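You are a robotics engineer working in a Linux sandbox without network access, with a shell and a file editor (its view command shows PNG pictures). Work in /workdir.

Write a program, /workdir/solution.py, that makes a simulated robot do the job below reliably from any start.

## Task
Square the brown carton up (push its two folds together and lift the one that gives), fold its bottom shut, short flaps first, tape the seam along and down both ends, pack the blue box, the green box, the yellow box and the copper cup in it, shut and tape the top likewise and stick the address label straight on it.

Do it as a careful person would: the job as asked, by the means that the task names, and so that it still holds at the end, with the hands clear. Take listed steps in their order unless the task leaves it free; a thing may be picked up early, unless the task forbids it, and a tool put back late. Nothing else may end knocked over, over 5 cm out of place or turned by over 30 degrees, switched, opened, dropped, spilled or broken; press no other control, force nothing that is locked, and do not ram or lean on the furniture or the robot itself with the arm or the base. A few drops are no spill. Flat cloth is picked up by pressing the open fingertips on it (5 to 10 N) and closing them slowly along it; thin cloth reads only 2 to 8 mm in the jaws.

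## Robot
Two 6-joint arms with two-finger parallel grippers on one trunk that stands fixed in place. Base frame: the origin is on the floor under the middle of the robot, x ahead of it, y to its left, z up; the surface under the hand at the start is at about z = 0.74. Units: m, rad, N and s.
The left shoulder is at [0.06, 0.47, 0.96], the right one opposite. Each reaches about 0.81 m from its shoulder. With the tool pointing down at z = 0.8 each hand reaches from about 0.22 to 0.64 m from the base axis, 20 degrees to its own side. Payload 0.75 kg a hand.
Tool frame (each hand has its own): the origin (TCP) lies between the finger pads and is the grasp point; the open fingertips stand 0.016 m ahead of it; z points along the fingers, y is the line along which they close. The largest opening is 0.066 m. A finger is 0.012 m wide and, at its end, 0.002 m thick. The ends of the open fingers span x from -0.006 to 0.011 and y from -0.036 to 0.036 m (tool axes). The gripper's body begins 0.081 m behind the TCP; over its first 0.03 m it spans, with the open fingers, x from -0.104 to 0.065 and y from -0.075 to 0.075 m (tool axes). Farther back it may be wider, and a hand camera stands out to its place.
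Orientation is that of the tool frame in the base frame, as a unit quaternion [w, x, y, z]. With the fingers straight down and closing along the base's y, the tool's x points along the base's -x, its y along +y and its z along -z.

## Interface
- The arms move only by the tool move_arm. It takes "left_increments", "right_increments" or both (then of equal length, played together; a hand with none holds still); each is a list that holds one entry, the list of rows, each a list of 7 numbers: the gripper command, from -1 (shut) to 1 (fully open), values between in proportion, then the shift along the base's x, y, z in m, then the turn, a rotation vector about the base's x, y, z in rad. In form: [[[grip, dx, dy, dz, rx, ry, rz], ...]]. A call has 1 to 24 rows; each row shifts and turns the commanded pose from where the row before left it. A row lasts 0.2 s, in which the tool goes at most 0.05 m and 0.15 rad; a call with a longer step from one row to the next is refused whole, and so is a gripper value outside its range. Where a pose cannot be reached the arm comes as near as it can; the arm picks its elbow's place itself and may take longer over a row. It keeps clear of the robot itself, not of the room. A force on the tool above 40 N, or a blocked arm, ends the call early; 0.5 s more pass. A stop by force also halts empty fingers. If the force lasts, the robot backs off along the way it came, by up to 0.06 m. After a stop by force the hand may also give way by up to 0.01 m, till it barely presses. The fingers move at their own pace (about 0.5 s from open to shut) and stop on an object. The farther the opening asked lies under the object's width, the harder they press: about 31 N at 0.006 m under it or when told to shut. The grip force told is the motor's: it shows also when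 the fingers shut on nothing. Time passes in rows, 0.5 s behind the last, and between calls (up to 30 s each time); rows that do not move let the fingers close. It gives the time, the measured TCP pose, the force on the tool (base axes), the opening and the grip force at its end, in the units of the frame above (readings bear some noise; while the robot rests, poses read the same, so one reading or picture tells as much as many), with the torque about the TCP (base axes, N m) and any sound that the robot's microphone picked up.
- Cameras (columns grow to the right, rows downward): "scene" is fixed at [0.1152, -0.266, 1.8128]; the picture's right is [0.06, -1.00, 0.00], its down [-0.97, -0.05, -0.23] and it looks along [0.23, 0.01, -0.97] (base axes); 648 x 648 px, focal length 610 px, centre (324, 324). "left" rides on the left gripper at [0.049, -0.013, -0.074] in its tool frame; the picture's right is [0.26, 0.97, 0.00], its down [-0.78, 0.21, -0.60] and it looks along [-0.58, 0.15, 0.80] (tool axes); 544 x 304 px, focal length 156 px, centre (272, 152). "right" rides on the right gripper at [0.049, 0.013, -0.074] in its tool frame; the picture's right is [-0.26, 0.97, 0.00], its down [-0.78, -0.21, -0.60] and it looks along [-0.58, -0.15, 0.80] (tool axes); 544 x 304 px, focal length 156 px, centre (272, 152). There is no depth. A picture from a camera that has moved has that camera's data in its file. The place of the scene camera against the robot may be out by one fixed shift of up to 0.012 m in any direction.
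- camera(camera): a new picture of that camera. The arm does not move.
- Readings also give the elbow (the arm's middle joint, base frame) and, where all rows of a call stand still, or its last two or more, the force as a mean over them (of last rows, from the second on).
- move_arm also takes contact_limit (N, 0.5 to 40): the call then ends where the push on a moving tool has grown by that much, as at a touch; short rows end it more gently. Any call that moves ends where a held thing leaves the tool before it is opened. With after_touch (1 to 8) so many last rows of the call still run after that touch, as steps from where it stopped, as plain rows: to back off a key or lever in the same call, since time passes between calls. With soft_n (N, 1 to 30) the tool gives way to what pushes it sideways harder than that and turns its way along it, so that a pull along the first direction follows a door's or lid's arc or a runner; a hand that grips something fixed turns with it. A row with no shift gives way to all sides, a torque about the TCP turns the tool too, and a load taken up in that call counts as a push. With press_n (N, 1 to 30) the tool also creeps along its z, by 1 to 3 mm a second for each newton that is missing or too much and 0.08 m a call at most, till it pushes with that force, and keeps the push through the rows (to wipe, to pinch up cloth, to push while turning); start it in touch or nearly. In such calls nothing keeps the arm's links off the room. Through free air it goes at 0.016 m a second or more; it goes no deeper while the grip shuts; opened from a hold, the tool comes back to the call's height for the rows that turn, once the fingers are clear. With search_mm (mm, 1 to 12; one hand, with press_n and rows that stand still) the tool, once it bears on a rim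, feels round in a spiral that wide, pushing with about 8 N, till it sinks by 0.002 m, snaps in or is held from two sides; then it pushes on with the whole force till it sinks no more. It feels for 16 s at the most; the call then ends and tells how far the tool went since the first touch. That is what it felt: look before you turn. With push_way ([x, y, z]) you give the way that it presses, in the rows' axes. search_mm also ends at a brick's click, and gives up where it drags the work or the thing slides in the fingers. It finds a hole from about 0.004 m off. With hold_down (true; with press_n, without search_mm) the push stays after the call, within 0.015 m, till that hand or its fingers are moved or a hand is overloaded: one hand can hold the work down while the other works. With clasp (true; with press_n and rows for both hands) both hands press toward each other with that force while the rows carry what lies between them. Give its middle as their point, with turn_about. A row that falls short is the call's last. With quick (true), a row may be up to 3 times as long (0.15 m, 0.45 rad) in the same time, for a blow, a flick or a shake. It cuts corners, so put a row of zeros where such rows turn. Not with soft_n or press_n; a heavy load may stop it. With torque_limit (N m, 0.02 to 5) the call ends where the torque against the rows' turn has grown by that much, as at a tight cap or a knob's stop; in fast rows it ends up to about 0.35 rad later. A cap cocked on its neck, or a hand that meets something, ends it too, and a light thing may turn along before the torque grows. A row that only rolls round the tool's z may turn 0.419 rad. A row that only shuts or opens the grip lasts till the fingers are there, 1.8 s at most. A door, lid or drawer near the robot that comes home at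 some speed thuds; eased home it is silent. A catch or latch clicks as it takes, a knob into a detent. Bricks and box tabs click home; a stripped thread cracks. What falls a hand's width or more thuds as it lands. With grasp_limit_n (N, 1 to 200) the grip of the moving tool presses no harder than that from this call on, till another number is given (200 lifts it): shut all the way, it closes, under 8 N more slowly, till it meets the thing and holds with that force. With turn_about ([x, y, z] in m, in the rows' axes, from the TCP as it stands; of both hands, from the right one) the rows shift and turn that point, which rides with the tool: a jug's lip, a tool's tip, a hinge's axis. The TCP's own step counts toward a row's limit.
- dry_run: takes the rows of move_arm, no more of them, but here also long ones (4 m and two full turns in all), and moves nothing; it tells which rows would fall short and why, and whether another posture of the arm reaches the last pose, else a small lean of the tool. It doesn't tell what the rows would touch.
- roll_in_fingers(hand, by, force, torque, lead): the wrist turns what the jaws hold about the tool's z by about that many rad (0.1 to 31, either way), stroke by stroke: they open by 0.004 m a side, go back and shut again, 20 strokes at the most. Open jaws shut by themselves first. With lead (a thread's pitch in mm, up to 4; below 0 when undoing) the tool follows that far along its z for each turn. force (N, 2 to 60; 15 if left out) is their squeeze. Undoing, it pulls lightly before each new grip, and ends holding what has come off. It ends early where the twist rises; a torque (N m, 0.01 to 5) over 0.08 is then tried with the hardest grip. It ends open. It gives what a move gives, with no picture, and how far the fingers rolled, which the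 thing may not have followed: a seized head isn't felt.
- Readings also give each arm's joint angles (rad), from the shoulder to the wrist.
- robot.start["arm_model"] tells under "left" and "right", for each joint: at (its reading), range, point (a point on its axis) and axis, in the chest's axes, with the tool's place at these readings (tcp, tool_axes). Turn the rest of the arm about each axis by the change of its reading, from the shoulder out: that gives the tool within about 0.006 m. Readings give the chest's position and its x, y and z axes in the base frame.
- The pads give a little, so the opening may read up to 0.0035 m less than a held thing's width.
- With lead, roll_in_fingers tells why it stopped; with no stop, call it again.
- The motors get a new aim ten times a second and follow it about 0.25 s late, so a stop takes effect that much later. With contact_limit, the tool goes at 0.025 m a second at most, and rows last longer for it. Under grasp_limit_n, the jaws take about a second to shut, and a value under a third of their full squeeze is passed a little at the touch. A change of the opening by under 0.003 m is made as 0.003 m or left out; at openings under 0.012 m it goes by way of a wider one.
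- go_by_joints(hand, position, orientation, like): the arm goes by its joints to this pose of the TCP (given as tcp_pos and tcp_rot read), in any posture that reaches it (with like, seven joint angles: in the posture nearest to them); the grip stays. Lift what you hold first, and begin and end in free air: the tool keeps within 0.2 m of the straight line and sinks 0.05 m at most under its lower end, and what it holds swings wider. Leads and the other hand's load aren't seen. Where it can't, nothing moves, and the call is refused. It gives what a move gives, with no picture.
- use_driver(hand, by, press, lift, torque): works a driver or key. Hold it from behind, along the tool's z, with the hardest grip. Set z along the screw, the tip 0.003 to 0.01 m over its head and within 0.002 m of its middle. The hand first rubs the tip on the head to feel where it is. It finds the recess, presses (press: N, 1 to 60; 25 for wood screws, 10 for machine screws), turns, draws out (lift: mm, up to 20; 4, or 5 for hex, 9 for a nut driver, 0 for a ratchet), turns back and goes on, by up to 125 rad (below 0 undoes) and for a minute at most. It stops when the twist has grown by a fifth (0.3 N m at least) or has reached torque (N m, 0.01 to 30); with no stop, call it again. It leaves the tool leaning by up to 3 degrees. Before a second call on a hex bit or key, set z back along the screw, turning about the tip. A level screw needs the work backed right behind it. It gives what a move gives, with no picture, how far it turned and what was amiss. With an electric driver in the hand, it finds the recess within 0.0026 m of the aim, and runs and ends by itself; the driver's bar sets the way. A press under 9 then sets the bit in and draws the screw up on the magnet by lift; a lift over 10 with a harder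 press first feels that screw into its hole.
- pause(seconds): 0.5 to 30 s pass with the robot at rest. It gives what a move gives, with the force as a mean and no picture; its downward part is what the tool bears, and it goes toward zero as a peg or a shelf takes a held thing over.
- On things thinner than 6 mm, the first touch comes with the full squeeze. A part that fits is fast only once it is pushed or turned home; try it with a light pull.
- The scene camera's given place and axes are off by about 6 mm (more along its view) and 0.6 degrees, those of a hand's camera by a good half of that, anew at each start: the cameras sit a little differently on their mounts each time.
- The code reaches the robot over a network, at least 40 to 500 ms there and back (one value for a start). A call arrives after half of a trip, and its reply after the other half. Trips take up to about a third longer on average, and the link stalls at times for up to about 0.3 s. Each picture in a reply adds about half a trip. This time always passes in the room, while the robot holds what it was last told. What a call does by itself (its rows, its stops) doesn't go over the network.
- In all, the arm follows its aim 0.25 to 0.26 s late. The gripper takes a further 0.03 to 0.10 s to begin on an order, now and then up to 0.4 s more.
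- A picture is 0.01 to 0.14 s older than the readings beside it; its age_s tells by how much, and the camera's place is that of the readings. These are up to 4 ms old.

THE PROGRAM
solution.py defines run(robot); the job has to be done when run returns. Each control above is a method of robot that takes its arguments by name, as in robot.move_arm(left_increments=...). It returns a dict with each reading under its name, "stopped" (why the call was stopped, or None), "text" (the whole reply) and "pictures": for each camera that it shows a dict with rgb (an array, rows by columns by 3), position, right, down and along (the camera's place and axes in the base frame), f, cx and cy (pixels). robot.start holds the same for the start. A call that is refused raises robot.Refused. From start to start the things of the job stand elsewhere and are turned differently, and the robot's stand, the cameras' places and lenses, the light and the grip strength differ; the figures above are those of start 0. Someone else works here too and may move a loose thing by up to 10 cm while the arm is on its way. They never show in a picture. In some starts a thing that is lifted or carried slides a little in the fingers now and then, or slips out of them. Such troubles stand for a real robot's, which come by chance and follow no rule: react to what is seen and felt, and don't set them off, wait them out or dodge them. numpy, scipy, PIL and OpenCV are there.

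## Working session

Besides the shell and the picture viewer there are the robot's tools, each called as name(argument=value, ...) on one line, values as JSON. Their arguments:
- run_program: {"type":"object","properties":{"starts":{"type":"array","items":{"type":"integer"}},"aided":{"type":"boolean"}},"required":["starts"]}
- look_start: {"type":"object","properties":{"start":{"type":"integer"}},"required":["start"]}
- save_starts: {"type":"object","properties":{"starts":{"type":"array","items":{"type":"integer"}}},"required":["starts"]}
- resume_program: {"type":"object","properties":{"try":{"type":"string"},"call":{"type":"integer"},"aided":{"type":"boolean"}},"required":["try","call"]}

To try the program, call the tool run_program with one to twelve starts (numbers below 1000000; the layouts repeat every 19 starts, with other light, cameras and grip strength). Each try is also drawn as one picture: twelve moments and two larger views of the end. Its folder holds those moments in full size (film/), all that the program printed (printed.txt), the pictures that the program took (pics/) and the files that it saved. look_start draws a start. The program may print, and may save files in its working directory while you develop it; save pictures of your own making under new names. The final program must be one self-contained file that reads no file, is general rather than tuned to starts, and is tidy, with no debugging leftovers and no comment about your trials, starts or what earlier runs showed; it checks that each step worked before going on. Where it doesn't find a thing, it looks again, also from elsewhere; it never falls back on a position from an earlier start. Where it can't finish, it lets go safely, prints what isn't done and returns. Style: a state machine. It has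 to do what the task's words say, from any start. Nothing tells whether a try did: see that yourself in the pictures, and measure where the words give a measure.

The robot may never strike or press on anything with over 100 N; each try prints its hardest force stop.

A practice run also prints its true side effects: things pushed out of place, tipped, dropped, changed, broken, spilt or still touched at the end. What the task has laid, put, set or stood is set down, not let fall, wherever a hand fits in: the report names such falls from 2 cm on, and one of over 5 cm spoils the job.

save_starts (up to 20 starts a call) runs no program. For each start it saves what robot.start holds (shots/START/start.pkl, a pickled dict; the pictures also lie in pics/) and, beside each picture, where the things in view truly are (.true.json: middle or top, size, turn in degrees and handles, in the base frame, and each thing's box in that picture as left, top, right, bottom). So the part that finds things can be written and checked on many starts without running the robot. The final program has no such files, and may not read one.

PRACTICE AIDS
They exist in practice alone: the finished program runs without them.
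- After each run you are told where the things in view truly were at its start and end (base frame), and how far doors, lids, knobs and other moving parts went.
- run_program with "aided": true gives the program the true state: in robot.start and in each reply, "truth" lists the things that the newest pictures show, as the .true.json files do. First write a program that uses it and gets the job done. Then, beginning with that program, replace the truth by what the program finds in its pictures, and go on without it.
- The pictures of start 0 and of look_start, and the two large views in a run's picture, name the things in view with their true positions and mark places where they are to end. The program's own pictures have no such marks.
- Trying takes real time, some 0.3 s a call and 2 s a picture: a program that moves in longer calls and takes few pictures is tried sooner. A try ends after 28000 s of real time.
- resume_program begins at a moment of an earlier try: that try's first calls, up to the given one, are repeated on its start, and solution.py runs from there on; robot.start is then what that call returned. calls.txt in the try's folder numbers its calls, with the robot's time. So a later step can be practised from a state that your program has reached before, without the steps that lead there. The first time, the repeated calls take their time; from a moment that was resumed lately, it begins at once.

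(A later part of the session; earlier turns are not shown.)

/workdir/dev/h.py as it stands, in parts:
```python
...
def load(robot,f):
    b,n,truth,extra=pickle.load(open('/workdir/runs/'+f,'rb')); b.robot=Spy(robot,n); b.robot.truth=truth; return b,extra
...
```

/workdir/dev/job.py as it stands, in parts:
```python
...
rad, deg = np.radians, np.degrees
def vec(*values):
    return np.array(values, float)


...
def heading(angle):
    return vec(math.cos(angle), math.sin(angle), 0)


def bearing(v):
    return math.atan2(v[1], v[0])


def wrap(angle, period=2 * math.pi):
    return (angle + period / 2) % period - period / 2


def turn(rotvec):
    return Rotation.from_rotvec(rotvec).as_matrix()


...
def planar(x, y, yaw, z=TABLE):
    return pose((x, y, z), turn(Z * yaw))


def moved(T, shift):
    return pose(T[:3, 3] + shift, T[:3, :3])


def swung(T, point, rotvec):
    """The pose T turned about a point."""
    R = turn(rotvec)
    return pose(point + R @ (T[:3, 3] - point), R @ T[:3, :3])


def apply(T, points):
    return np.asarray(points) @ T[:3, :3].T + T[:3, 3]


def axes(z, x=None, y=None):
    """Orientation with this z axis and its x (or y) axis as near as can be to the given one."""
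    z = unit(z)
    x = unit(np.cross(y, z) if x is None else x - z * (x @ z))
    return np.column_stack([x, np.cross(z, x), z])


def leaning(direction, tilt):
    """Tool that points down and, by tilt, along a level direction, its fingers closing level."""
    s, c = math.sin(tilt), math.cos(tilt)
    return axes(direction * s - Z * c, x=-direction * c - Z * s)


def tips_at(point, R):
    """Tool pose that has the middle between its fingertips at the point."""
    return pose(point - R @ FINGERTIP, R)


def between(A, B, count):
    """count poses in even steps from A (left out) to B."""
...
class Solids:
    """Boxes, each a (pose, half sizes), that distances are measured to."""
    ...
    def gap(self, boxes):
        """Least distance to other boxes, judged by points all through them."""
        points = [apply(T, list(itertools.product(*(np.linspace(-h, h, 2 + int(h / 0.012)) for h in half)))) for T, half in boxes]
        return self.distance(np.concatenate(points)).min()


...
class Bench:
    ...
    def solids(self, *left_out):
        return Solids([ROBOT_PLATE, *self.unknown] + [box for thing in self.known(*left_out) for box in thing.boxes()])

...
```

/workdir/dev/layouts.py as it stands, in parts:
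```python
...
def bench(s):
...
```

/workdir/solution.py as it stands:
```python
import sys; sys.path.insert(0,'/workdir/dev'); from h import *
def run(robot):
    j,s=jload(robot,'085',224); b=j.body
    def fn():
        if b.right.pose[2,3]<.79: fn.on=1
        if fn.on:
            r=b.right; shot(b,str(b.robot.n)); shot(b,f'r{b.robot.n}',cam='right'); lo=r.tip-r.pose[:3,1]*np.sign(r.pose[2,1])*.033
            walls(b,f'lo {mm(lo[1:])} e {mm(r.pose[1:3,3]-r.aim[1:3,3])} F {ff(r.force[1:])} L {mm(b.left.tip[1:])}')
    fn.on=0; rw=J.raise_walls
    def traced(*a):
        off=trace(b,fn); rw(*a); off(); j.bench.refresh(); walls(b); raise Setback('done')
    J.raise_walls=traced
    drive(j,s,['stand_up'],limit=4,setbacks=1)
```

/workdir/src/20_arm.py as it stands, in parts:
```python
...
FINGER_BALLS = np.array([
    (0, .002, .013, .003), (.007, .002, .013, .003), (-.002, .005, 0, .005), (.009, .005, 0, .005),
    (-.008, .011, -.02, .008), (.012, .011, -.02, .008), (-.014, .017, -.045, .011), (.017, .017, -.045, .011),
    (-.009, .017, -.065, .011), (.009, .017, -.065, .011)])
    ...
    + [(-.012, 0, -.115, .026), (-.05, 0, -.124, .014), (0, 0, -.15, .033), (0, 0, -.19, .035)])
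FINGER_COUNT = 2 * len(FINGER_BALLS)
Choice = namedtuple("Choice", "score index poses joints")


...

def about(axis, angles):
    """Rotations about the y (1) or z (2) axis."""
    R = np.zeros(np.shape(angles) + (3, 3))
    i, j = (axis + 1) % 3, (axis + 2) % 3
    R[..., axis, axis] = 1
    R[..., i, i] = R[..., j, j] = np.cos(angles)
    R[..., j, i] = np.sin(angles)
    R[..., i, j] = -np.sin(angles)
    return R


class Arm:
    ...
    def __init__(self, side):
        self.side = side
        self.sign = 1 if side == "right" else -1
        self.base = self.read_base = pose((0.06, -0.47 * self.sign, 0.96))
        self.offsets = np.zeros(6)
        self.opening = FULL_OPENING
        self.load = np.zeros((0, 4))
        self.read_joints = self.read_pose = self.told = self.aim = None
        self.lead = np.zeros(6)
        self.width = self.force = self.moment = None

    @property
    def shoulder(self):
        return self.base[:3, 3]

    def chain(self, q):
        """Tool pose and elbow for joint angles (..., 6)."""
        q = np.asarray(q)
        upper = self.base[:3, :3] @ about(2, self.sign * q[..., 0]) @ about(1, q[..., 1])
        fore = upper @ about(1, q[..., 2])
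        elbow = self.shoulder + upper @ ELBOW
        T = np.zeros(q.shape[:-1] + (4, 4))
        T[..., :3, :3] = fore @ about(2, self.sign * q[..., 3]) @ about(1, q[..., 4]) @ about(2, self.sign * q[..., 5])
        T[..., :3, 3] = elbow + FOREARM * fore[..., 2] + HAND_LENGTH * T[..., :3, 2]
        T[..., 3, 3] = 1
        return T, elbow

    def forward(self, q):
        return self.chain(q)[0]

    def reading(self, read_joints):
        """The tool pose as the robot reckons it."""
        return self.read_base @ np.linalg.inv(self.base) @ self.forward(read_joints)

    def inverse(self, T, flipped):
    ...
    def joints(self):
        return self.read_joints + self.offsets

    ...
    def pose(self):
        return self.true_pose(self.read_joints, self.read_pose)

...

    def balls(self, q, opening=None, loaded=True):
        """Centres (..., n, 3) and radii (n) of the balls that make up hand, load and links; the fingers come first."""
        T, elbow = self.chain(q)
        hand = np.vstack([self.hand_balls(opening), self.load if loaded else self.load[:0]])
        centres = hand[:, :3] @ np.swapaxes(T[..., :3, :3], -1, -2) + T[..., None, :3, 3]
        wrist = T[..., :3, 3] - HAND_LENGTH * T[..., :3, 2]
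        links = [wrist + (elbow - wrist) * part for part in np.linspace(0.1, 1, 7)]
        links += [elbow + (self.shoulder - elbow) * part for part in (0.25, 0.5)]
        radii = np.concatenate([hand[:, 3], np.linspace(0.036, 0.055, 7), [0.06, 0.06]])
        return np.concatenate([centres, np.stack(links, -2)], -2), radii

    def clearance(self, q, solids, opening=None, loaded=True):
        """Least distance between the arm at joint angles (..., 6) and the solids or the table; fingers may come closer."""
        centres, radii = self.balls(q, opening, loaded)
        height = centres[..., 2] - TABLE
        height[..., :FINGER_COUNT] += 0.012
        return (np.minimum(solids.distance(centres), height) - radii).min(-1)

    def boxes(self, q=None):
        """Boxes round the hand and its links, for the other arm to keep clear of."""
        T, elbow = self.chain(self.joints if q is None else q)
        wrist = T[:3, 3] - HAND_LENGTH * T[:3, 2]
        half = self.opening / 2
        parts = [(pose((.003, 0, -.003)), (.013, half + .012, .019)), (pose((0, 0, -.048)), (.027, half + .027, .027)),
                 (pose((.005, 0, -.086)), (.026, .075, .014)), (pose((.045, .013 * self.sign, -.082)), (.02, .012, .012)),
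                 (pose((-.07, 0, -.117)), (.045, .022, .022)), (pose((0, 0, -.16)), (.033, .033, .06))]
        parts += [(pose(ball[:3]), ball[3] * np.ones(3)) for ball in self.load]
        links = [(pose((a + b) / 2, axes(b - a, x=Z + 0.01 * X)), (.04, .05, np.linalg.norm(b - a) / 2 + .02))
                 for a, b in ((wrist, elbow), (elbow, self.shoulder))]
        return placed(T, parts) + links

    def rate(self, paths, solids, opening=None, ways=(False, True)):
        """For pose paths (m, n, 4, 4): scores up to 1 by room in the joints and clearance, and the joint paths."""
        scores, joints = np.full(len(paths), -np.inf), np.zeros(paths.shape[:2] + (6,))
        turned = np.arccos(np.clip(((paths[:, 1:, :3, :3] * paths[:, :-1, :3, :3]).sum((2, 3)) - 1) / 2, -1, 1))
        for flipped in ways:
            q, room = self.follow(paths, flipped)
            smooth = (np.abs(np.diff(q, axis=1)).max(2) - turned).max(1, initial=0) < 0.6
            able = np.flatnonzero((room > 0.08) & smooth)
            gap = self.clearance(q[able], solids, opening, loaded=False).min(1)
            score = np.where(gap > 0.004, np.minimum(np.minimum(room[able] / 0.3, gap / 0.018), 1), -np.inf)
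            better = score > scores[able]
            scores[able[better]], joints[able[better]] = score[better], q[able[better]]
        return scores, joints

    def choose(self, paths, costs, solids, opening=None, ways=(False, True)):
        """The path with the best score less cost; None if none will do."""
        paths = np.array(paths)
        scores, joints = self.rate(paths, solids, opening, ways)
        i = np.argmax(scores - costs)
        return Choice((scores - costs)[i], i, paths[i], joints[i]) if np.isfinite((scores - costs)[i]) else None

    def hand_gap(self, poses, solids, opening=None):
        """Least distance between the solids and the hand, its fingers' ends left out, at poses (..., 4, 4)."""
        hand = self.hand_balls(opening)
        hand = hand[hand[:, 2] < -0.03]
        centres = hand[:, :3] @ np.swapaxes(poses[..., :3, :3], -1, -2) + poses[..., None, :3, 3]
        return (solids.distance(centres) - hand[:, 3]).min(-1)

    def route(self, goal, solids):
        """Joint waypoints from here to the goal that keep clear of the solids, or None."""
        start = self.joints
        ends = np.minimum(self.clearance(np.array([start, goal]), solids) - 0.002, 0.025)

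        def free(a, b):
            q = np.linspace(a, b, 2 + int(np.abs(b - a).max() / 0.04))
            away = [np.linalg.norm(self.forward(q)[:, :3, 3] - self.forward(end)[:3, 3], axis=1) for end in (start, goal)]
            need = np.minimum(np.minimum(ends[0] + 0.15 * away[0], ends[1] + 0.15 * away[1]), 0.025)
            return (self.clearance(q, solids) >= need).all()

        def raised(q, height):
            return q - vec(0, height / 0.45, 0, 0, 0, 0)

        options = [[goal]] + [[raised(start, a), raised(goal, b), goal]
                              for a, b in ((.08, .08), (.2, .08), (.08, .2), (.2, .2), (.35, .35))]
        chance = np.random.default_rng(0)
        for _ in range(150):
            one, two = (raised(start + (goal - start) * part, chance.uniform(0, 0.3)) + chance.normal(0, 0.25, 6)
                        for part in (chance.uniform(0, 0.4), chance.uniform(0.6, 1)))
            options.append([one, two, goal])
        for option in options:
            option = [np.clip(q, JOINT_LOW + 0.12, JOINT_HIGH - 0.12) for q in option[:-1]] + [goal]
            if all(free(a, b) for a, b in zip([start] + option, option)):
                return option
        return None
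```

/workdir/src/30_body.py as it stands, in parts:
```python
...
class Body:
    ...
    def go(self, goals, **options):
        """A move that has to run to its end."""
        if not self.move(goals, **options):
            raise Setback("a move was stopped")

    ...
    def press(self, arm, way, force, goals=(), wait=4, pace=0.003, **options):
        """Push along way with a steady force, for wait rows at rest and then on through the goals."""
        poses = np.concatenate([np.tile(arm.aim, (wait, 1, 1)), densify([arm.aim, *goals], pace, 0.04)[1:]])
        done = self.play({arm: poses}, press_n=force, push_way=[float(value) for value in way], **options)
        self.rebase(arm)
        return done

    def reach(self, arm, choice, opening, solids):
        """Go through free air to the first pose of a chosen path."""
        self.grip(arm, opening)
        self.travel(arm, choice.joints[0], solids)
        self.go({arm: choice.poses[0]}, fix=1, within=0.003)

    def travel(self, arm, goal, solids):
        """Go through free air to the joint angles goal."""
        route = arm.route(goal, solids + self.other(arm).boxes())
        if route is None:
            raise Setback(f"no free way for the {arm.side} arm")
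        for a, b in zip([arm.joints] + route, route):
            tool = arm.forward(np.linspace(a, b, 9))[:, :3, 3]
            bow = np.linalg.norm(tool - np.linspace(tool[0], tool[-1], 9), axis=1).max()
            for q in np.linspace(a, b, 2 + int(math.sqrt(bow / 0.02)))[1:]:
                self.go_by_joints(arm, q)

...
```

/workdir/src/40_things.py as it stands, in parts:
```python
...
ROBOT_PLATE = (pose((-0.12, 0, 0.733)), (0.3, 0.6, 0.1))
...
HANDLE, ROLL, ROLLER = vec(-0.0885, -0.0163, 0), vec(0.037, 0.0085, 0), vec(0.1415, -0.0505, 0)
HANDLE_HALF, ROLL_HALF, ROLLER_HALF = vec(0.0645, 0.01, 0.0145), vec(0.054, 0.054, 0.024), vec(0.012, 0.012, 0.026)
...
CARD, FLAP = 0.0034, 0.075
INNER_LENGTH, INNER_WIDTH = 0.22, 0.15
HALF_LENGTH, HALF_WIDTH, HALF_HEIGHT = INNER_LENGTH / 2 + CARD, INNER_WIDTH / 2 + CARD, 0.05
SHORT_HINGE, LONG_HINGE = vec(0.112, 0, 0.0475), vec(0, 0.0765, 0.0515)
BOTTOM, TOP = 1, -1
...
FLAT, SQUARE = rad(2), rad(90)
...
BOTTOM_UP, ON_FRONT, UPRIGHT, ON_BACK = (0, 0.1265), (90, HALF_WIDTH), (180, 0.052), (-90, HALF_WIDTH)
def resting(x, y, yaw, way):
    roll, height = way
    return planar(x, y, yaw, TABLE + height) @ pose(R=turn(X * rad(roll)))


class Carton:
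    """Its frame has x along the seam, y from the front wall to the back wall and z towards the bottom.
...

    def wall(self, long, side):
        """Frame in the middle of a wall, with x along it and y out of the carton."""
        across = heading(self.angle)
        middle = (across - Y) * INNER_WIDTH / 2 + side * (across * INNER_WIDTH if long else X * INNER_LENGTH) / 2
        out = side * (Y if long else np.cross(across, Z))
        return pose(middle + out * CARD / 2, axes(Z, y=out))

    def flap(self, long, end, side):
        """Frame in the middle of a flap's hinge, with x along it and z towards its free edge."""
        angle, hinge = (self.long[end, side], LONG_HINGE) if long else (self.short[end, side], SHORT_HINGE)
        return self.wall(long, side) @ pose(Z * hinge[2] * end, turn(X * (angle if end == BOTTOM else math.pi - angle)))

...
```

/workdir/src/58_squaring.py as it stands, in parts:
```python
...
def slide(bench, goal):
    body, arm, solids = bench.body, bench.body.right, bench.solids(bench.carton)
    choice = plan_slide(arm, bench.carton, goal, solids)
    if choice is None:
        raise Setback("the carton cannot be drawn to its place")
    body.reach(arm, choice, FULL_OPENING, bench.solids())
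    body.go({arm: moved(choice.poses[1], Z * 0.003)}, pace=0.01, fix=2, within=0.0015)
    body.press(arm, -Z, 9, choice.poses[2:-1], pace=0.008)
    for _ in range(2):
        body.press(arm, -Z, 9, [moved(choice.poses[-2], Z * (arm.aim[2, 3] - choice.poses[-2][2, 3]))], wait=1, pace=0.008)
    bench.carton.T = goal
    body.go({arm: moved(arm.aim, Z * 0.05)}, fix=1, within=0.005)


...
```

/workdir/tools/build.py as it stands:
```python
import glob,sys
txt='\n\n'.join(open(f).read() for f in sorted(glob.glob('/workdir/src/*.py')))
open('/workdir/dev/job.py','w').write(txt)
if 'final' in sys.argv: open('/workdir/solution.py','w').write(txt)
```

```bash
cd /workdir; for r in 038 041 043; do echo "## $r"; grep -v '^import\|^from' runs/${r}_*/solution.py | cut -c1-260; done; grep -n "def frame_tool\|def tool\|def gun_in_tool\|def gun_at\|def roller\|def seam" -A6 dev/lib.py | cut -c1-220 | head -50
```

```text
## 038
def run(robot):
    b=Bot(robot,ck='/workdir/runs/036_start6/ck_b.pkl')
    N={'right':V(0,1,0),'left':-V(0,1,0)}; Hg={'right':V(.346,-.326,.9145),'left':V(.343,-.102,.9145)}
    def P(h,a,r=.05,off=.003,t=45):
        n=N[h]; R=frame(n*math.sin(rad(t))-Z*math.cos(rad(t)),x=-n)
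        a=rad(a); d=Z*math.cos(a)+n*math.sin(a); o=-n*math.cos(a)+Z*math.sin(a)
        return Hg[h]+d*r+o*off-R@V(0,0,.016),R
    PP=lambda h,a:P(h,a,r=np.interp(a,[30,75],[.05,.034]),t=np.interp(a,[80,120],[45,36]))
    A=lambda t:(see(b),b.log(b.n,round(b.last['clock']),t,ang(b,'right bottom flap','left bottom flap')))
    mv(b,**{h:[PP(h,a) for a in range(-10,91,5)] for h in SH},v=.006,fix=1); A(90)
    for a in (105,120,135,150):
        r=mv(b,**{h:PP(h,a) for h in SH},v=.004,fix=1); A(a); st(b,'right'); st(b,'left')
        if r['stopped'] or b.F('right')[2]>18 or b.F('left')[2]>18: break
    see(b,'s0'); b.ck('a')
    for hold in (0,30,90,240):
        mv(b,**{h:PP(h,a) for h in SH},v=.004,fix=1); A('in')
        for i in range(hold//30): b.call('pause',seconds=30)
        mv(b,**{h:PP(h,40) for h in SH},v=.01); A(f'rest after {hold}')
    b.call('pause',seconds=30); A('30 later'); see(b,'s1'); b.ck('b')
## 041
def run(robot):
    b=Bot(robot,ck='/workdir/runs/038_start6/ck_a.pkl')
    N={'right':V(0,1,0),'left':-V(0,1,0)}; Hg={'right':V(.346,-.326,.9145),'left':V(.343,-.102,.9145)}
    A=lambda t:(see(b),b.log(b.n,round(b.last['clock']),t,ang(b,'right bottom flap','left bottom flap')))
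    tip={h:tipof(b,h,V(0,0,.016)) for h in SH}
    for h in SH: b.log(h,mm(tip[h]-Hg[h]))
    def P(h,t,r,o,sh):
        n=N[h]; t=rad(t); d=n*math.sin(t)-Z*math.cos(t); R=frame(d,x=-n)
        return Hg[h]+sh+d*r+(n*math.cos(t)+Z*math.sin(t))*o-R@V(0,0,.016),R
    sh=V(0,0,0)
    mv(b,**{h:P(h,36,.028,.017,sh) for h in SH},v=.004,fix=1); A(36)
    for i in range(1,6):
        sh=V(0,.012*i,0); mv(b,**{h:P(h,36,.028,.017,sh) for h in SH},v=.004,fix=1)
    A('moved'); cent(b)
    for t,o in ((30,.016),(24,.015),(18,.014),(12,.013),(8,.012)):
        r=mv(b,**{h:P(h,t,.028,o,sh) for h in SH},v=.004,wv=.04,fix=1); A(t); st(b,'right'); st(b,'left')
        if r['stopped']: break
        if t in(18,):
            mv(b,**{h:[P(h,30,.02,.025,sh),P(h,30,-.03,.04,sh)] for h in SH},v=.01); A('rest'); b.ck('a')
            mv(b,**{h:[P(h,30,.01,.028,sh),P(h,30,.028,.018,sh)] for h in SH},v=.005,fix=1)
    see(b,'s0')
    mv(b,**{h:[P(h,25,.02,.025,sh),P(h,30,-.03,.04,sh)] for h in SH},v=.01); A('rest'); cent(b); b.ck('b')
## 043
def run(robot):
    b=Bot(robot,ck='/workdir/runs/041_start6/ck_a.pkl')
    mv(b,left=(nom(b,'left')[0]+V(0,.03,.06),None),right=(nom(b,'right')[0]+V(0,-.03,.06),None))
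    mv(b,left=(nom(b,'left')[0]+V(0,.12,.03),None),right=(nom(b,'right')[0]+Z*.04,None,G(.04)))
    see(b); C,u,n=ccentre(b)
    a0=b.truth['brown carton']['yaw']+270
    def P(a,z,C=C): 
        o=hdir(rad(a)); return C+o*.0765+Z*z,frame(-Z,y=o)
    Q,m=best('right',[P(a0,1.06),P(a0,.975),P(225,.975)])
    jq(b,'right',Q[0]); mv(b,right=P(a0,1.03),fix=2); mv(b,right=P(a0,.978),fix=1); mv(b,right=(None,None,-1),hold=2)
    W=V(.37,-.19,0)
    for i,a in enumerate((203,222)): mv(b,right=P(a,.98,C+(W-C)*(i+1)/2),v=.01,fix=1)
    mv(b,right=(None,None,G(.03)),hold=2); by(b,right=Z*.07); mv(b,right=(nom(b,'right')[0]-n*.06,None,-1)); see(b); cent(b); b.ck('a')
    C,u,n=ccentre(b)
    N={'right':n,'left':-n}; Hg={h:C-N[h]*.0765-u*.055+Z*.918 for h in SH}
    d=rot(Z,rad(-15))@u
    RR={'right':frame(n*math.sin(rad(45))-Z*math.cos(rad(45)),x=-n),'left':frame(d*math.sin(rad(40))-Z*math.cos(rad(40)),x=-d)}
    def P(h,a,r=.05,off=.003):
        n=N[h]; a=rad(a); d=Z*math.cos(a)+n*math.sin(a); o=-n*math.cos(a)+Z*math.sin(a)
        return Hg[h]+d*r+o*off-RR[h]@V(0,0,.016),RR[h]
    A0={'left':-45,'right':-30}
    for h in SH:
        Q,m=best(h,[(P(h,A0[h])[0]+Z*.08,RR[h]),P(h,A0[h]),P(h,95)]); b.log(h,m); jq(b,h,Q[0])
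    mv(b,**{h:P(h,A0[h]) for h in SH},fix=2)
    a0=-10
    for top in (30,60,75,86):
        r=mv(b,**{h:[P(h,a+(A0[h]+30)*max(0,60-a)/60) for a in range(a0,top+1,5)] for h in SH},v=.005,fix=1); a0=top; see(b,f's{top}'); st(b,'right'); st(b,'left')
        if r['stopped']: return
    p,R=nom(b,'left'); y=R[:,1]*np.sign(R[:,1]@n)
    mv(b,left=(p-y*.0265+Z*.001,R,G(.053)),v=.007,fix=1); see(b,'o'); st(b,'left')
    by(b,left=-Z*.005); st(b,'left')
    by(b,right=Z*.06-n*.06); see(b,'h'); cent(b); b.ck('b')
    C=V(.373,-.613,.769); a=hdir(rad(1)); s=np.cross(Z,a)
    R=frame(-Z,x=a); p=C-a*.092-s*.0163
    mv(b,right=(V(.3,-.5,1.03),None,G(.05)))
    Q,m=best('right',[(p+Z*.15,R),(p,R)]); b.log(m,Q[0]); jq(b,'right',Q[0]); mv(b,right=(p+Z*.06,R),fix=1)
    mv(b,right=(p,R),v=.015,fix=2)
    mv(b,right=(None,None,-1),hold=3); b.pic('right','r0'); gun_log(b,'shut'); b.ck('c')
    mv(b,right=[(p+Z*.12,R),(p+Z*.29+X*.1,R),(p+Z*.34+X*.1,R)],v=.015); b.pic('right','r1'); gun_log(b,'up')
    q=b.q('right'); p2=V(.42,-.52,1.12); q2=ik('right',p2,natural('right',p2,rad(20)))
    mv(b,right=jpath('right',q,q2),wv=.08); b.pic('right','r2'); see(b,'g0'); gun_log(b,'spun')
    for t in (45,64,40):
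        mv(b,right=(p2,natural('right',p2,rad(t))),wv=.06,fix=1); b.pic('right',f'r{t}'); see(b); gun_log(b,f't{t}')
    b.ck('d')
300:def gun_in_tool(b,sg=-1):
301-    """gun frame at the roller (columns a,s,k) and roller centre in the read tool frame"""
302-    g=gun(b); p,R=b.pose('right'); c=V(*g['centre']); d=c-V(*g['handles'][0]); e=unit(d)
303-    y=sg*R[:,1]; y=unit(y-e*(y@e)); th=math.atan2(.0184,.0943)
304-    a=e*math.cos(th)-y*math.sin(th); s=y*math.cos(th)+e*math.sin(th)
305-    return R.T@np.column_stack([a,s,np.cross(a,s)]),R.T@(c+a*.1415-s*.0505-p)
306:def gun_at(Pr,t,lam,GT):
307-    lam=rad(lam); a=-Z*math.cos(lam)-t*math.sin(lam); s=-t*math.cos(lam)+Z*math.sin(lam)
308-    R=np.column_stack([a,s,np.cross(a,s)])@GT[0].T
309-    return Pr-R@GT[1],R
310:def roller(b,C,u):
311-    GT=gun_in_tool(b); p,R=b.pose('right'); r=p+R@GT[1]-C; A=R@GT[0]; n=np.cross(Z,u)
312-    return f'roller u,n,z {mm((r@u,r@n,r[2]))} lean {deg(math.asin(A[:,0]@u)):.0f} side {deg(math.asin(A[:,0]@n)):.0f} F {ff(b.F("right"))} {snd(b)[:100]}'
313-CAMR={'left':V(.26,.97,0),'right':V(-.26,.97,0)}
314-def look_q(b,h,eye,target):
315-    """joint vector that puts the camera at eye looking at target"""
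316-    c=frame(CAMZ[h],x=CAMR[h]); out=[]
```

```bash
cd /workdir; for r in 053 057 058 059 061 062; do echo "## $r"; grep -v '^import\|^from\|^def run' runs/${r}_*/solution.py | cut -c1-240; done; sed -n '/^def hold\|^def press\|^def pr(/,/^def [a-z]/p' dev/lib.py | head -20 | cut -c1-200; grep -a "up\|spun\|t45\|t64\|t40\|shut" runs/043*/log.txt | cut -c1-200
```

```text
## 053
    b=Bot(robot,ck='/workdir/runs/044_start6/ck_a.pkl')
    see(b); b.pic('right'); C,u,n=ccentre(b); t=-u; GT=gun_in_tool(b)
    P=lambda uu,z,lam,nn=0:gun_at(C+u*uu+n*nn+Z*z,t,lam,GT)
    def L(tag,pic=False):
        see(b,tag if pic else None); b.pic('right'); C2,u2,_=ccentre(b); b.log(b.n,tag,roller(b,C2,u2)[12:],'M %.2f'%(V(*b.last['right_moment'])@n),'w',mm([b.w('right')]),'C',mm(C2[:2]))
    by(b,left=-Z*.004)
    mv(b,right=P(.135,.885,-35),fix=2); L('a'); b.ck('a')
    for i,uu in enumerate((.12,.11,.10,.09,.08,.07,.06)):
        mv(b,right=[P(uu,.88+.003*i,-35),P(uu,.89+.003*i,-35)],v=.004); L(f'w{uu}')
    b.ck('b')
    mv(b,right=P(.14,.9,-35),v=.01); L('off'); b.pic('scene','s')
## 057
    b=Bot(robot,ck='/workdir/runs/053_start6/ck_a.pkl')
    see(b); b.pic('right'); C,u,n=ccentre(b); t=-u; GT=gun_in_tool(b)
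    def P(uu,z,lam,dl=0):
        p,R=gun_at(C+u*uu+Z*z,t,lam,GT); return p,rot(n,rad(dl))@R
    def L(tag,pic=False):
        see(b,tag if pic else None); b.pic('right'); C2,u2,_=ccentre(b); b.log(b.n,tag,roller(b,C2,u2)[12:],'M %.2f'%(V(*b.last['right_moment'])@n),'w',mm([b.w('right')]),'C',mm(C2[:2]))
    by(b,left=-Z*.004)
    mv(b,right=[P(.14,.87,-20),P(.14,.9,-20)],v=.004,fix=2); L('free')
    for dl in (3,5,7,9,11,13):
        mv(b,right=[P(.14,.9,-20),P(.14,.86,-20),P(.124,.87,-20),P(.124,.875,-20,dl)],v=.008,wv=.05); L(f'w{dl}')
        mv(b,right=P(.124,.905,-20,dl),v=.004); L(f' up')
        if 'rip' in snd(b): break
    b.ck('b')
## 058
    b=Bot(robot,ck='/workdir/runs/057_start6/ck_b.pkl')
    see(b); b.pic('right'); C,u,n=ccentre(b); t=-u; GT=gun_in_tool(b)
    P=lambda uu,z,lam,nn=0:gun_at(C+u*uu+n*nn+Z*z,t,lam,GT)
    def L(tag,pic=False):
        see(b,tag if pic else None); b.pic('right'); C2,u2,_=ccentre(b); b.log(b.n,tag,roller(b,C2,u2)[12:][:160],'M %.2f'%(V(*b.last['right_moment'])@n),'w',mm([b.w('right')]),ang(b,'front bottom flap')[-5:])
    def M(uu,z,lam,nn,tag='',**k):
        mv(b,right=P(uu,z,lam,nn),v=.004,wv=.05,**k); L(f'{tag} {uu} {z} {lam}')
    p,R=nom(b,'right'); mv(b,right=(p,rot(n,rad(-11))@R),wv=.04); L('relax'); GT=gun_in_tool(b)
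    M(.125,.945,-15,0); M(.088,.942,-5,0,fix=2); press(b,-u*.02,-Z,12); L('p12',1)
    M(.068,.945,-5,0,fix=1); M(.04,.942,-5,0,fix=1); press(b,-u*.02,-Z,9); L('p9',1); b.ck('a')
    M(.02,.95,-25,0,fix=1); M(.03,.97,-45,0); M(.03,1.0,-45,0); M(.05,.96,-5,-.03,'lane2')
    M(.05,.94,-5,-.03,fix=2); press(b,u*.04,-Z,12); L('back'); M(.09,.97,-5,-.03)
    mv(b,right=P(.2,.97,-8,-.05)); see(b,'s'); b.ck('b')
## 059
    b=Bot(robot,ck='/workdir/runs/058_start6/ck_a.pkl')
    see(b); b.pic('right'); C,u,n=ccentre(b); t=-u; GT=gun_in_tool(b)
    P=lambda uu,z,lam,nn=0:gun_at(C+u*uu+n*nn+Z*z,t,lam,GT)
    def L(tag,pic=False):
        see(b,tag if pic else None); b.pic('right'); C2,u2,_=ccentre(b); b.log(b.n,tag,roller(b,C2,u2)[12:][:160],'M %.2f'%(V(*b.last['right_moment'])@n),'w',mm([b.w('right')]),'C',mm(C2[:2]))
    def M(uu,z,lam,nn,tag='',**k):
        mv(b,right=P(uu,z,lam,nn),v=.006,wv=.05,**k); L(f'{tag} {uu} {z} {lam}')
    L('s'); st(b,'left')
    p,R=b.pose('left'); b.log('left R',R[:,2],R[:,0],b.cmd['left'][0]-p)
    press(b,-u*.006,-Z,10,hold_down=True); L('hold')
    by(b,left=Z*.06,v=.01); st(b,'left'); L('left up')
    az=hdir(rad(-100)); tl=rad(55); Rb=frame(az*math.sin(tl)-Z*math.cos(tl),x=-az*math.cos(tl)-Z*math.sin(tl))
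    tip=C-u*.04+n*.06
    mv(b,left=(tip+Z*.96-Rb[:,2]*.016,Rb,G(.03)),fix=1); st(b,'left')
    mv(b,left=(tip+Z*.935-Rb[:,2]*.016,Rb),fix=2)
    press(b,np.zeros(3),-Z,12,h='left',n0=10,hold_down=True); st(b,'left'); L('brace',1); b.ck('a')
    C,u,n=ccentre(b); t=-u; GT=gun_in_tool(b)
    press(b,-u*.05,-Z,10,turn=rotvec(P(0,0,5)[1]@P(0,0,-5)[1].T)*0); L('roll1')
    press(b,-u*.05,-Z,10); L('roll2',1); b.ck('b')
    by(b,right=Z*.025); GT=gun_in_tool(b); L('up')
    for lam in (50,60,70):
        b.log(lam,best('right',[b.pose('right'),P(-.1,.95,20),P(-.14,.95,lam),P(-.14,.87,lam)])[1])
    M(-.11,.95,20,0); M(-.14,.945,60,0,fix=1); GT=gun_in_tool(b); M(-.14,.90,60,0,fix=1); M(-.134,.89,60,0,fix=2); b.ck('c')
    press(b,-Z*.02,u,10,n0=8); L('wall',1); b.pic('left','l1'); b.ck('d')
## 061
    b=Bot(robot,ck='/workdir/runs/059_start6/ck_b.pkl')
    see(b); b.pic('right'); C,u,n=ccentre(b); t=-u; GT=gun_in_tool(b)
    P=lambda uu,z,lam,nn=0:gun_at(C+u*uu+n*nn+Z*z,t,lam,GT)
    def L(tag,pic=False):
        see(b,tag if pic else None); b.pic('right'); C2,u2,_=ccentre(b); b.log(b.n,tag,roller(b,C2,u2)[12:][:160],'M %.2f'%(V(*b.last['right_moment'])@n),'w',mm([b.w('right')]),'C',mm(C2[:2]),b.truth['brown carton']['yaw'])
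    def M(uu,z,lam,nn,tag='',**k):
        mv(b,right=P(uu,z,lam,nn),v=.006,wv=.05,**k); L(f'{tag} {uu} {z} {lam}')
    by(b,right=Z*.02,left=-Z*.012)
    d=V(0,-.045,0); by(b,right=d,left=d,v=.005); press(b,np.zeros(3),-Z,14,h='left',n0=10,hold_down=True); L('drag')
    C,u,n=ccentre(b); t=-u; GT=gun_in_tool(b)
    for lam in (66,70,74,78):
        b.log(lam,best('right',[b.pose('right'),P(-.1,.95,20),P(-.14,.95,lam),P(-.14,.87,lam)])[1])
    M(-.11,.95,20,0); M(-.135,.945,74,0,fix=1); GT=gun_in_tool(b); M(-.14,.92,74,0,fix=1); M(-.134,.898,74,0,fix=2); b.ck('a')
    press(b,np.zeros(3),u,8,n0=10,hold_down=True); L('touch')
    press(b,-Z*.02,u,8,n0=2); L('wall',1); b.ck('b')
    GT=gun_in_tool(b); r=b.pose('right'); z=(r[0]+r[1]@GT[1])[2]
    for lam in (62,54,46,38):
        M(-.122,z,lam,0,'cut',fix=1,mask=u)
    M(-.15,z,38,0); M(-.17,.97,20,0); M(-.1,.97,0,-.14); L('away',1); b.ck('c')
## 062
    b=Bot(robot,ck='/workdir/runs/061_start6/ck_c.pkl')
    rebase(b,'left'); by(b,left=Z*.1); p=V(.3,.2,1.05); mv(b,left=(p,natural('left',p,rad(10))))
    p2=V(.42,-.54,1.12); mv(b,right=(p2,natural('right',p2,rad(20))),wv=.06); see(b); b.pic('right'); gun_log(b,'p2')
    C=V(.373,-.613,.769); a=hdir(rad(1)); s=np.cross(Z,a); R=frame(-Z,x=a)
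    Pn=C+a*.1535-s*.0163-Z*.029
    def P(phi,up=0):
        phi=rad(phi); return Pn-.255*(a*math.cos(phi)-Z*math.sin(phi))+.029*(a*math.sin(phi)+Z*math.cos(phi))+Z*up,R
    q2=ik('right',*P(64,.08)); b.log(q2,b.q('right'))
    mv(b,right=jpath('right',b.q('right'),q2),wv=.08); see(b); b.pic('right'); gun_log(b,'spun')
    for phi,up in ((64,.02),(60,0),(45,0),(30,0),(15,0),(5,0),(0,0)):
        mv(b,right=P(phi,up),v=.012,fix=1); b.pic('right'); gun_log(b,f'phi{phi}')
    mv(b,right=(None,None,G(.05)),hold=3); by(b,right=Z*.15,v=.03); b.pic('right'); gun_log(b,'off'); b.ck('a')
    cam=b.pic('scene')['position']
    p=V(.42,-.2,1.3); d=unit(p-cam); z=unit(Y-d*(Y@d))
    for nm,R in (('x',frame(z,x=-d)),('y',frame(z,y=d))):
        p1=p+z*.06
        q=min(ik2('right',p1,R),key=lambda q:-min((q-LO).min(),(HI-q).min())); jq(b,'right',q); mv(b,right=(None,None,G(.052)),hold=3); b.pic('scene',nm)
def press(b,d,way,f,n0=4,v=.003,h='right',turn=np.zeros(3),**k):
    m=max(1,round(np.linalg.norm(d)/v)); g=b.grip[h]; rows=[[g,0,0,0,0,0,0]]*n0+[[g,*map(float,d/m),*map(float,turn/m)]]*m
    r=b.call('move_arm',**{h+'_increments':[rows]},press_n=f,push_way=list(map(float,way)),**k)
    b.last['sound']=' '.join(l for l in r['text'].split('\n') if not l.startswith(('left_','right_','chest','clock','right joints','left joints','stops so')))
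    rebase(b,h); return r
283 shut gun c [0.373, -0.614, 0.769] 2.0 0 in tool: c 93.3,-14.4,-2.7 h -0.1,3.9,-2.2 F 0,0,0 M [-0.28, -0.21, 0.0] w 0.0216 32.8  
286 up gun c [0.422, -0.618, 1.008] -5.0 71 in tool: c 43.9,-10.0,92.1 h 12.2,3.7,3.5 F -8,4,-11 M [-0.17, -0.03, 0.0] w 0.0216 33.5  
291 spun gun c [0.41, -0.539, 1.005] -80.0 90 in tool: c 40.3,-20.5,91.3 h 13.8,-1.1,2.2 F 10,-2,2 M [0.12, 0.27, -0.01] w 0.0216 33.0  
295 t45 gun c [0.454, -0.541, 1.028] -9.0 118 in tool: c 39.3,-18.4,89.3 h 12.1,-0.8,0.5 F 8,-1,0 M [0.16, 0.51, -0.03] w 0.0216 33.1  
299 t64 gun c [0.463, -0.541, 1.034] -7.0 123 in tool: c 56.9,-16.5,78.0 h 9.2,1.4,-2.4 F 6,1,-2 M [0.11, 0.41, 0.01] w 0.0216 32.9  
303 t40 gun c [0.423, -0.539, 1.022] -10.0 99 in tool: c 58.7,-19.2,78.6 h 11.1,-0.7,-1.4 F -6,-0,-10 M [0.12, -0.23, 0.02] w 0.0216 33.1  
```

```bash
cd /workdir; python3 - <<'EOF'
p='/workdir/src/30_body.py'; s=open(p).read()
s=s.replace('''        """Push along way with a steady force, for wait rows at rest and then on through the goals."""
''','''        """Push along way with a steady force, for wait rows at rest and then on, across way, through the goals."""
        goals = [moved(goal, way * ((arm.aim - goal)[:3, 3] @ way)) for goal in goals]
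''')
s=s.replace('''    def travel(self, arm, goal, solids):
        """Go through free air to the joint angles goal."""
''','''    def travel(self, arm, goal, solids, gently=False):
        """Go through free air to the joint angles goal. Gently, the wrist has to stay bent the same way."""
''')
s=s.replace('''        for a, b in zip([arm.joints] + route, route):
            tool =''','''        for a, b in zip([arm.joints] + route, route):
            if gently:
                self.go({arm: list(arm.forward(np.linspace(a, b, 2 + int(np.abs(b - a).max() / 0.07))[1:]))}, pace=0.03)
                continue
            tool =''')
open(p,'w').write(s)
p='/workdir/src/20_arm.py'; s=open(p).read()
s=s.replace('''    def balls(self, q, opening=None, loaded=True):''','''    def balls(self, q, opening=None, load=NO_LOAD):''').replace("self.load if loaded else self.load[:0]","load")
s=s.replace("def clearance(self, q, solids, opening=None, loaded=True):","def clearance(self, q, solids, opening=None, load=NO_LOAD):").replace("self.balls(q, opening, loaded)","self.balls(q, opening, load)")
s=s.replace("def rate(self, paths, solids, opening=None, ways=(False, True)):","def rate(self, paths, solids, opening=None, ways=(False, True), load=NO_LOAD):").replace("self.clearance(q[able], solids, opening, loaded=False)","self.clearance(q[able], solids, opening, load)")
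s=s.replace("def choose(self, paths, costs, solids, opening=None, ways=(False, True)):","def choose(self, paths, costs, solids, opening=None, ways=(False, True), load=NO_LOAD):").replace("self.rate(paths, solids, opening, ways)","self.rate(paths, solids, opening, ways, load)")
s=s.replace("self.clearance(np.array([start, goal]), solids)","self.clearance(np.array([start, goal]), solids, load=self.load)").replace("(self.clearance(q, solids) >= need)","(self.clearance(q, solids, load=self.load) >= need)")
s=s.replace("self.load = np.zeros((0, 4))","self.load = NO_LOAD").replace("FINGER_COUNT = 2 * len(FINGER_BALLS)\n","FINGER_COUNT = 2 * len(FINGER_BALLS)\nNO_LOAD = np.zeros((0, 4))\n")
s=s.replace('''def about(axis''','''def least_score(choices):
    return min(choice.score if choice else -np.inf for choice in choices)


def about(axis''')
open(p,'w').write(s)
for f in('55_items','90_job'):
    p=f'/workdir/src/{f}.py'; s=open(p).read(); open(p,'w').write(s.replace("np.zeros((0, 4))","NO_LOAD"))
p='/workdir/src/58_squaring.py'; s=open(p).read()
s=s.replace("[moved(choice.poses[-2], Z * (arm.aim[2, 3] - choice.poses[-2][2, 3]))]","[choice.poses[-2]]")
open(p,'w').write(s)
p='/workdir/src/40_things.py'; s=open(p).read()
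s=s.replace('''    def wall(self, long, side):''','''    @property
    def upper_end(self):
        """The end that is up or, if the carton lies, the one that was up last."""
        return BOTTOM if self.T[2, 2] > 0.5 or self.T[2, 2] > -0.5 and not self.rigid else TOP

    @property
    def seam_frame(self):
        """Frame in the middle of the upper opening, with x along the seam, away from the left arm."""
        x, y, z = apply(self.T, (heading(self.angle) - Y) * INNER_WIDTH / 2 + Z * LONG_HINGE * self.upper_end)
        return planar(x, y, wrap(bearing(self.T[:3, 0]) + rad(40), math.pi) - rad(40), z)

    def set_flaps(self, flaps, angle):
        for side in (1, -1):
            flaps[self.upper_end, side] = angle

    def wall(self, long, side):''').replace('"""The end that is up or, if the carton lies, the one that was up last."""','"""The end that is up or, if the carton lies, the one that is to come up."""')
open(p,'w').write(s)
EOF
cat > src/62_flaps.py <<'EOF'
# ---------------------------------------------------------------- folding flaps

# The way of the shut fingertips round a short flap's hinge: inwards, upwards and their tilt. The card springs back
# by some 60 degrees, so the flap is bent that far into the carton.
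SHORT_STROKE = [(-0.035, 0.11, 45), (-0.03, 0.04, 45), (-0.005, 0.048, 45), (0.02, 0.043, 45), (0.03, 0.02, 45),
                (0.031, 0.001, 43), (0.027, -0.014, 36), (0.023, -0.017, 30), (0.02, -0.02, 24), (0.0175, -0.023, 18),
                (0.024, -0.004, 28), (0.012, 0.045, 32), (-0.02, 0.11, 35)]
DEEPEST = 9
STRADDLE = 0.053


def plan_short_flaps(body, carton, solids):
    plan = {}
    for arm in body.arms:
        out, hinge = X * arm.sign, X * arm.sign * SHORT_HINGE[0] + Z * (SHORT_HINGE - LONG_HINGE)
        path = [carton.seam_frame @ tips_at(hinge - out * inwards + Z * up, leaning(-out, rad(tilt))) for inwards, up, tilt in SHORT_STROKE]
        plan[arm] = arm.choose([path], 0, solids, 0)
    return plan


def fold_short_flaps(bench, plan):
    """Both hands fold the two short flaps at once, so that the carton stays where it is."""
    body = bench.body
    for arm, choice in plan.items():
        body.reach(arm, choice, 0, bench.solids())
    body.go({arm: choice.poses[1] for arm, choice in plan.items()}, fix=1, within=0.002)
    for i in range(2, len(SHORT_STROKE)):
        body.go({arm: choice.poses[i] for arm, choice in plan.items()},
                pace=0.006 if i <= DEEPEST else 0.015, spin=0.04, fix=1 + (i == DEEPEST), within=0.0015)
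    bench.carton.set_flaps(bench.carton.short, SQUARE)


def long_stroke(frame, side, along, R, outset):
    """The way of the shut fingertips round a long flap's hinge, from outset (degrees) outside till it is shut."""
    path = []
    for angle in rad([-outset, -10, 15, 35, 55, 70, 80, 90]):
        tip = vec(along, side * (LONG_HINGE[1] - 0.05 * math.sin(angle) + 0.005 * math.cos(angle)),
                  0.05 * math.cos(angle) + 0.005 * math.sin(angle))
        path.append(frame @ tips_at(tip, R))
    return [moved(path[0], Z * 0.075), *path]


def plan_long_flaps(body, carton, solids):
    """The right hand folds the near flap. The left folds the far one, then opens across the seam to hold both."""
    frame, paths, costs = carton.seam_frame, [], []
    for skew, tilt in itertools.product(rad([-15, -25]), rad([40, 48])):
        path = long_stroke(frame, 1, -0.055, leaning(heading(skew), tilt), 45)
        paths.append(path + [moved(path[-1], Z * 0.003 - path[-1][:3, 1] * STRADDLE / 2)])
        costs.append(0.3 * (abs(skew) - rad(15) + tilt - rad(40)))
    path = long_stroke(frame, -1, -0.04, leaning(Y, rad(45)), 30)
    return {body.left: body.left.choose(paths, np.array(costs), solids, STRADDLE),
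            body.right: body.right.choose([path + [moved(path[-1], Z * 0.06 - frame[:3, 1] * 0.06)]], 0, solids, 0)}


def fold_long_flaps(bench, plan):
    """Shut the long flaps and leave the left hand on them. False if the short ones are in their way."""
    body = bench.body
    left, right = body.arms
    for arm, choice in plan.items():
        body.reach(arm, choice, 0, bench.solids())
    for i in range(1, len(plan[left].poses) - 1):
        body.go({arm: choice.poses[i] for arm, choice in plan.items()}, pace=0.02 if i == 1 else 0.006, fix=1, within=0.0015)
    bench.carton.set_flaps(bench.carton.long, SQUARE)
    start, closed = left.aim, left.opening
    for T, left.opening in zip(between(start, plan[left].poses[-1], 4), np.linspace(closed, STRADDLE, 5)[1:]):
        body.go({left: T})
    body.go({left: left.aim}, fix=1, within=0.002)
    body.press(left, -Z, 10, wait=8, hold_down=True)
    body.go({right: plan[right].poses[-1]})
EOF
cat > src/65_taping.py <<'EOF'
# ---------------------------------------------------------------- taping

GUN_GRIP = pose((-0.092, HANDLE[1], 0), axes(-Z, x=X))
GUN_NOSE = vec(0.1535, 0, -0.029)
GUN_OPENING, BRACE_OPENING = 0.05, 0.03
# The gun swings nose down between the fingers, by this much when it is right for taping.
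GUN_SWING = rad(56)
GUN_BALLS = np.array([(x, HANDLE[1], 0, 0.016) for x in (-0.14, -0.11, -0.08, -0.05)]
                     + [(*ROLL + heading(angle) * 0.026, 0.034) for angle in rad(range(0, 360, 45))]
                     + [(0.11, -0.03, 0, 0.03)] + [(*ROLLER + Z * z, 0.015) for z in (-0.015, 0.015)])
# Places of the roller: along the seam, over it, and how far the gun leans the way it goes.
WALL_LEAN, END_LEAN, TAB = -35, 74, 0.045
ON_WALL, ON_TOP = HALF_LENGTH + 0.012, CARD / 2 + 0.012
UP_THE_WALL = [(ON_WALL + 0.02, 0.06, WALL_LEAN), (ON_WALL + 0.006, -TAB, WALL_LEAN), (ON_WALL, -0.008, WALL_LEAN)]
ONTO_THE_TOP = [(ON_WALL + 0.004, 0.03, -18), (0.088, ON_TOP + 0.01, -5)]
ALONG_THE_TOP = [(0.055, ON_TOP, -5), (0.02, ON_TOP, -5), (-0.02, ON_TOP, -5), (-0.06, ON_TOP, -5), (-0.095, ON_TOP, -5)]
DOWN_THE_WALL = [(-0.11, 0.035, 20), (-ON_WALL - 0.01, 0.028, END_LEAN), (-ON_WALL - 0.012, 0, END_LEAN),
                 (-ON_WALL - 0.007, -0.012, END_LEAN), (-ON_WALL, -TAB - 0.005, END_LEAN)]
CUT_OFF = [(-ON_WALL - 0.025, -0.035, 45), (-ON_WALL - 0.045, 0.055, 20), (-0.1, 0.08, 0)]


def gun_in_hand(swing):
    return pose(X * 0.01, turn(-Y * swing)) @ np.linalg.inv(GUN_GRIP)


def gun_balls(hold):
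    return np.column_stack([apply(hold, GUN_BALLS[:, :3]), GUN_BALLS[:, 3]])


def roller_pose(frame, hold, along, height, lean):
    """The tool pose that has the roller at a place in the seam's frame."""
    R = turn(-Y * rad(lean)) @ axes(-Y, x=-Z)
    return frame @ pose(vec(along, 0, height) - R @ ROLLER, R) @ np.linalg.inv(hold)


def plan_gun(arm, gun, solids):
    """How the hand takes the gun by its handle and raises it, its nose on the table till it hangs."""
    paths, costs = [], []
    for skew, share in itertools.product(rad([0, 5, -5, 10, -10, 15, -15]), (0, 0.3, 0.6)):
        T = swung(gun.T, apply(gun.T, GUN_GRIP[:3, 3]), Z * skew)
        path = [moved(T @ GUN_GRIP, Z * 0.07)]
        for rise in rad([0, 5, 15, 30, 45, 60]):
            tool = swung(T @ GUN_GRIP, apply(T, GUN_NOSE), T[:3, 1] * rise)
            path.append(swung(tool, tool[:3, 3], -T[:3, 1] * rise * (1 + share)))
        paths.append(path + [moved(path[-1], Z * 0.1 - T[:3, 0] * 0.02)])
        costs.append(2 * abs(skew) + 0.3 * share)
    return arm.choose(paths, np.array(costs), solids, GUN_OPENING, ways=(False,))


def plan_taping(body, carton, solids):
    """The way of the gun, and how the left hand braces the carton from the side while the gun passes."""
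    frame, hold, paths, costs = carton.seam_frame, gun_in_hand(GUN_SWING), [], []
    path = [roller_pose(frame, hold, *place) for place in UP_THE_WALL + ONTO_THE_TOP + ALONG_THE_TOP + DOWN_THE_WALL + CUT_OFF]
    taping = body.right.choose([path], 0, solids, 2 * HANDLE_HALF[1], ways=(False,), load=gun_balls(hold))
    if taping is None:
        return {body.right: None}
    passing = Solids(box for q in taping.joints[7:] for box in body.right.boxes(q, gun_balls(hold)))
    for along, skew, tilt in itertools.product((-0.04, -0.01), rad([-50, -65]), rad([55, 65])):
        down = frame @ tips_at(vec(along, 0.06, 0.006), leaning(heading(skew), tilt))
        paths.append([moved(down, Z * 0.04), down])
        costs.append(0.3 * (abs(skew) - rad(50) + tilt - rad(55)))
    return {body.right: taping, body.left: body.left.choose(paths, np.array(costs), solids + passing.boxes, BRACE_OPENING)}
EOF
python3 - <<'EOF'
p='/workdir/src/20_arm.py'; s=open(p).read()
s=s.replace("def boxes(self, q=None):","def boxes(self, q=None, load=None):").replace("ball[3] * np.ones(3)) for ball in self.load]","0.8 * ball[3] * np.ones(3)) for ball in (self.load if load is None else load)]")
open(p,'w').write(s)
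EOF
python3 tools/build.py; cat > /tmp/t12.py <<'EOF'
import sys; sys.path.insert(0,'/workdir/dev'); from layouts import *
W=pickle.load(open('/workdir/dev/layouts.pkl','rb')); w=W[6]; b=w.body
for a in b.arms: a.opening=.02
S=Solids([ROBOT_PLATE]); C=Carton(resting(.36,-.17,rad(-42),BOTTOM_UP))
own=Solids([C.boxes()[i] for i in (1,4)])
p=plan_short_flaps(b,C,S); print('rail gap',mm(b.right.hand_gap(p[b.right].poses,own,0)), 'hands',mm([Solids(b.left.boxes(p[b.left].joints[9])).gap(b.right.boxes(p[b.right].joints[9]))]))
for way in(BOTTOM_UP,UPRIGHT):
  for name,f in(('short',lambda C:least_score(plan_short_flaps(b,C,S).values())),('long',lambda C:least_score(plan_long_flaps(b,C,S).values())),('tape',lambda C:least_score(plan_taping(b,C,S).values()))):
    t0=time.time(); print(name,way,'cols y=-.30..-.10 ; blocks yaw', (-80,-60,-50,-40,-30))
    for x in(.33,.36,.39,.42):
        print(x,'  '.join(''.join((lambda s:'.' if s<0 else str(min(9,int(s*10))))(f(Carton(resting(x,y,rad(yaw),way)))) for y in np.arange(-.3,-.09,.02)) for yaw in(-80,-60,-50,-40,-30)))
    print(f'{(time.time()-t0)/220*1000:.0f} ms')
for s,w in enumerate(W):
    c=plan_gun(w.body.right,w.gun,w.solids(w.gun,w.carton)); print(s,c and (round(c.score,2),int(c.index)),end='; ')
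EOF
cat >> dev/v.py <<'EOF'
def mm(v): return ','.join(f'{x*1000:.0f}' for x in np.ravel(v))
EOF
python3 /tmp/t12.py | sed 's/np.float64//g'
```

```text
rail gap 114,78,64,52,32,23,16,11,5,-0,11,54,106 hands 33
short (0, 0.1265) cols y=-.30..-.10 ; blocks yaw (-80, -60, -50, -40, -30)
0.33 .....389999  .....387654  ......79999  ......36677  ...........
0.36 ......49999  ......67654  ......49998  .......3...  ...........
0.39 .......5999  .......7655  .......6653  ...........  ...........
0.42 ........499  .......3765  ...........  ...........  ...........
3 ms
long (0, 0.1265) cols y=-.30..-.10 ; blocks yaw (-80, -60, -50, -40, -30)
0.33 ........379  ...38899999  ....3456678  ...........  ...753.....
0.36 ..........5  ....2789999  ......23456  ..2........  ...4753....
0.39 ...........  ......68999  ........345  ...3.......  ...177543..
0.42 ...........  .......4789  .........34  ....3......  ....4876543
2 ms
tape (0, 0.1265) cols y=-.30..-.10 ; blocks yaw (-80, -60, -50, -40, -30)
0.33 ...........  ...........  ..3........  ...........  ...........
0.36 ...........  ...........  ...........  ...........  ...........
0.39 ...........  ...........  ...........  ...........  ...........
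0.42 ...........  ...........  ...........  ...........  ...........
1 ms
short (180, 0.052) cols y=-.30..-.10 ; blocks yaw (-80, -60, -50, -40, -30)
0.33 .....655555  .....3.....  .....598754  ......79999  .......653.
0.36 .....277777  .....3.....  ......87643  ......49976  ...........
0.39 ......39999  ...........  ......45432  ...........  ...........
0.42 .......3999  ...........  .......532.  ...........  ...........
3 ms
long (180, 0.052) cols y=-.30..-.10 ; blocks yaw (-80, -60, -50, -40, -30)
0.33 .......6999  ......99988  ..........3  ...........  ...........
0.36 ........489  ......78999  ...........  ...........  ...........
0.39 ..........5  ........778  ...........  ...........  ...........
0.42 ...........  .........66  ...........  ...........  ....4......
2 ms
tape (180, 0.052) cols y=-.30..-.10 ; blocks yaw (-80, -60, -50, -40, -30)
0.33 ...........  ...........  ...........  ...........  ...........
0.36 ...........  ...........  ...........  ...........  ...........
0.39 ...........  ...........  ...........  ...........  ...........
0.42 ...........  ...........  ...........  ...........  ...........
1 ms
0 ((1.0), 0); 1 ((-0.02), 17); 2 ((0.47), 11); 3 ((1.0), 0); 4 ((-0.09), 20); 5 ((0.12), 11); 6 ((0.13), 14); 7 ((0.3), 20); 8 ((0.19), 17); 9 ((0.76), 1); 10 ((0.07), 17); 11 ((0.81), 2); 12 ((1.0), 0); 13 ((0.82), 2); 14 ((0.19), 17); 15 ((0.09), 17); 16 ((0.91), 1); 17 ((0.37), 16); 18 ((0.3), 17); 
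```

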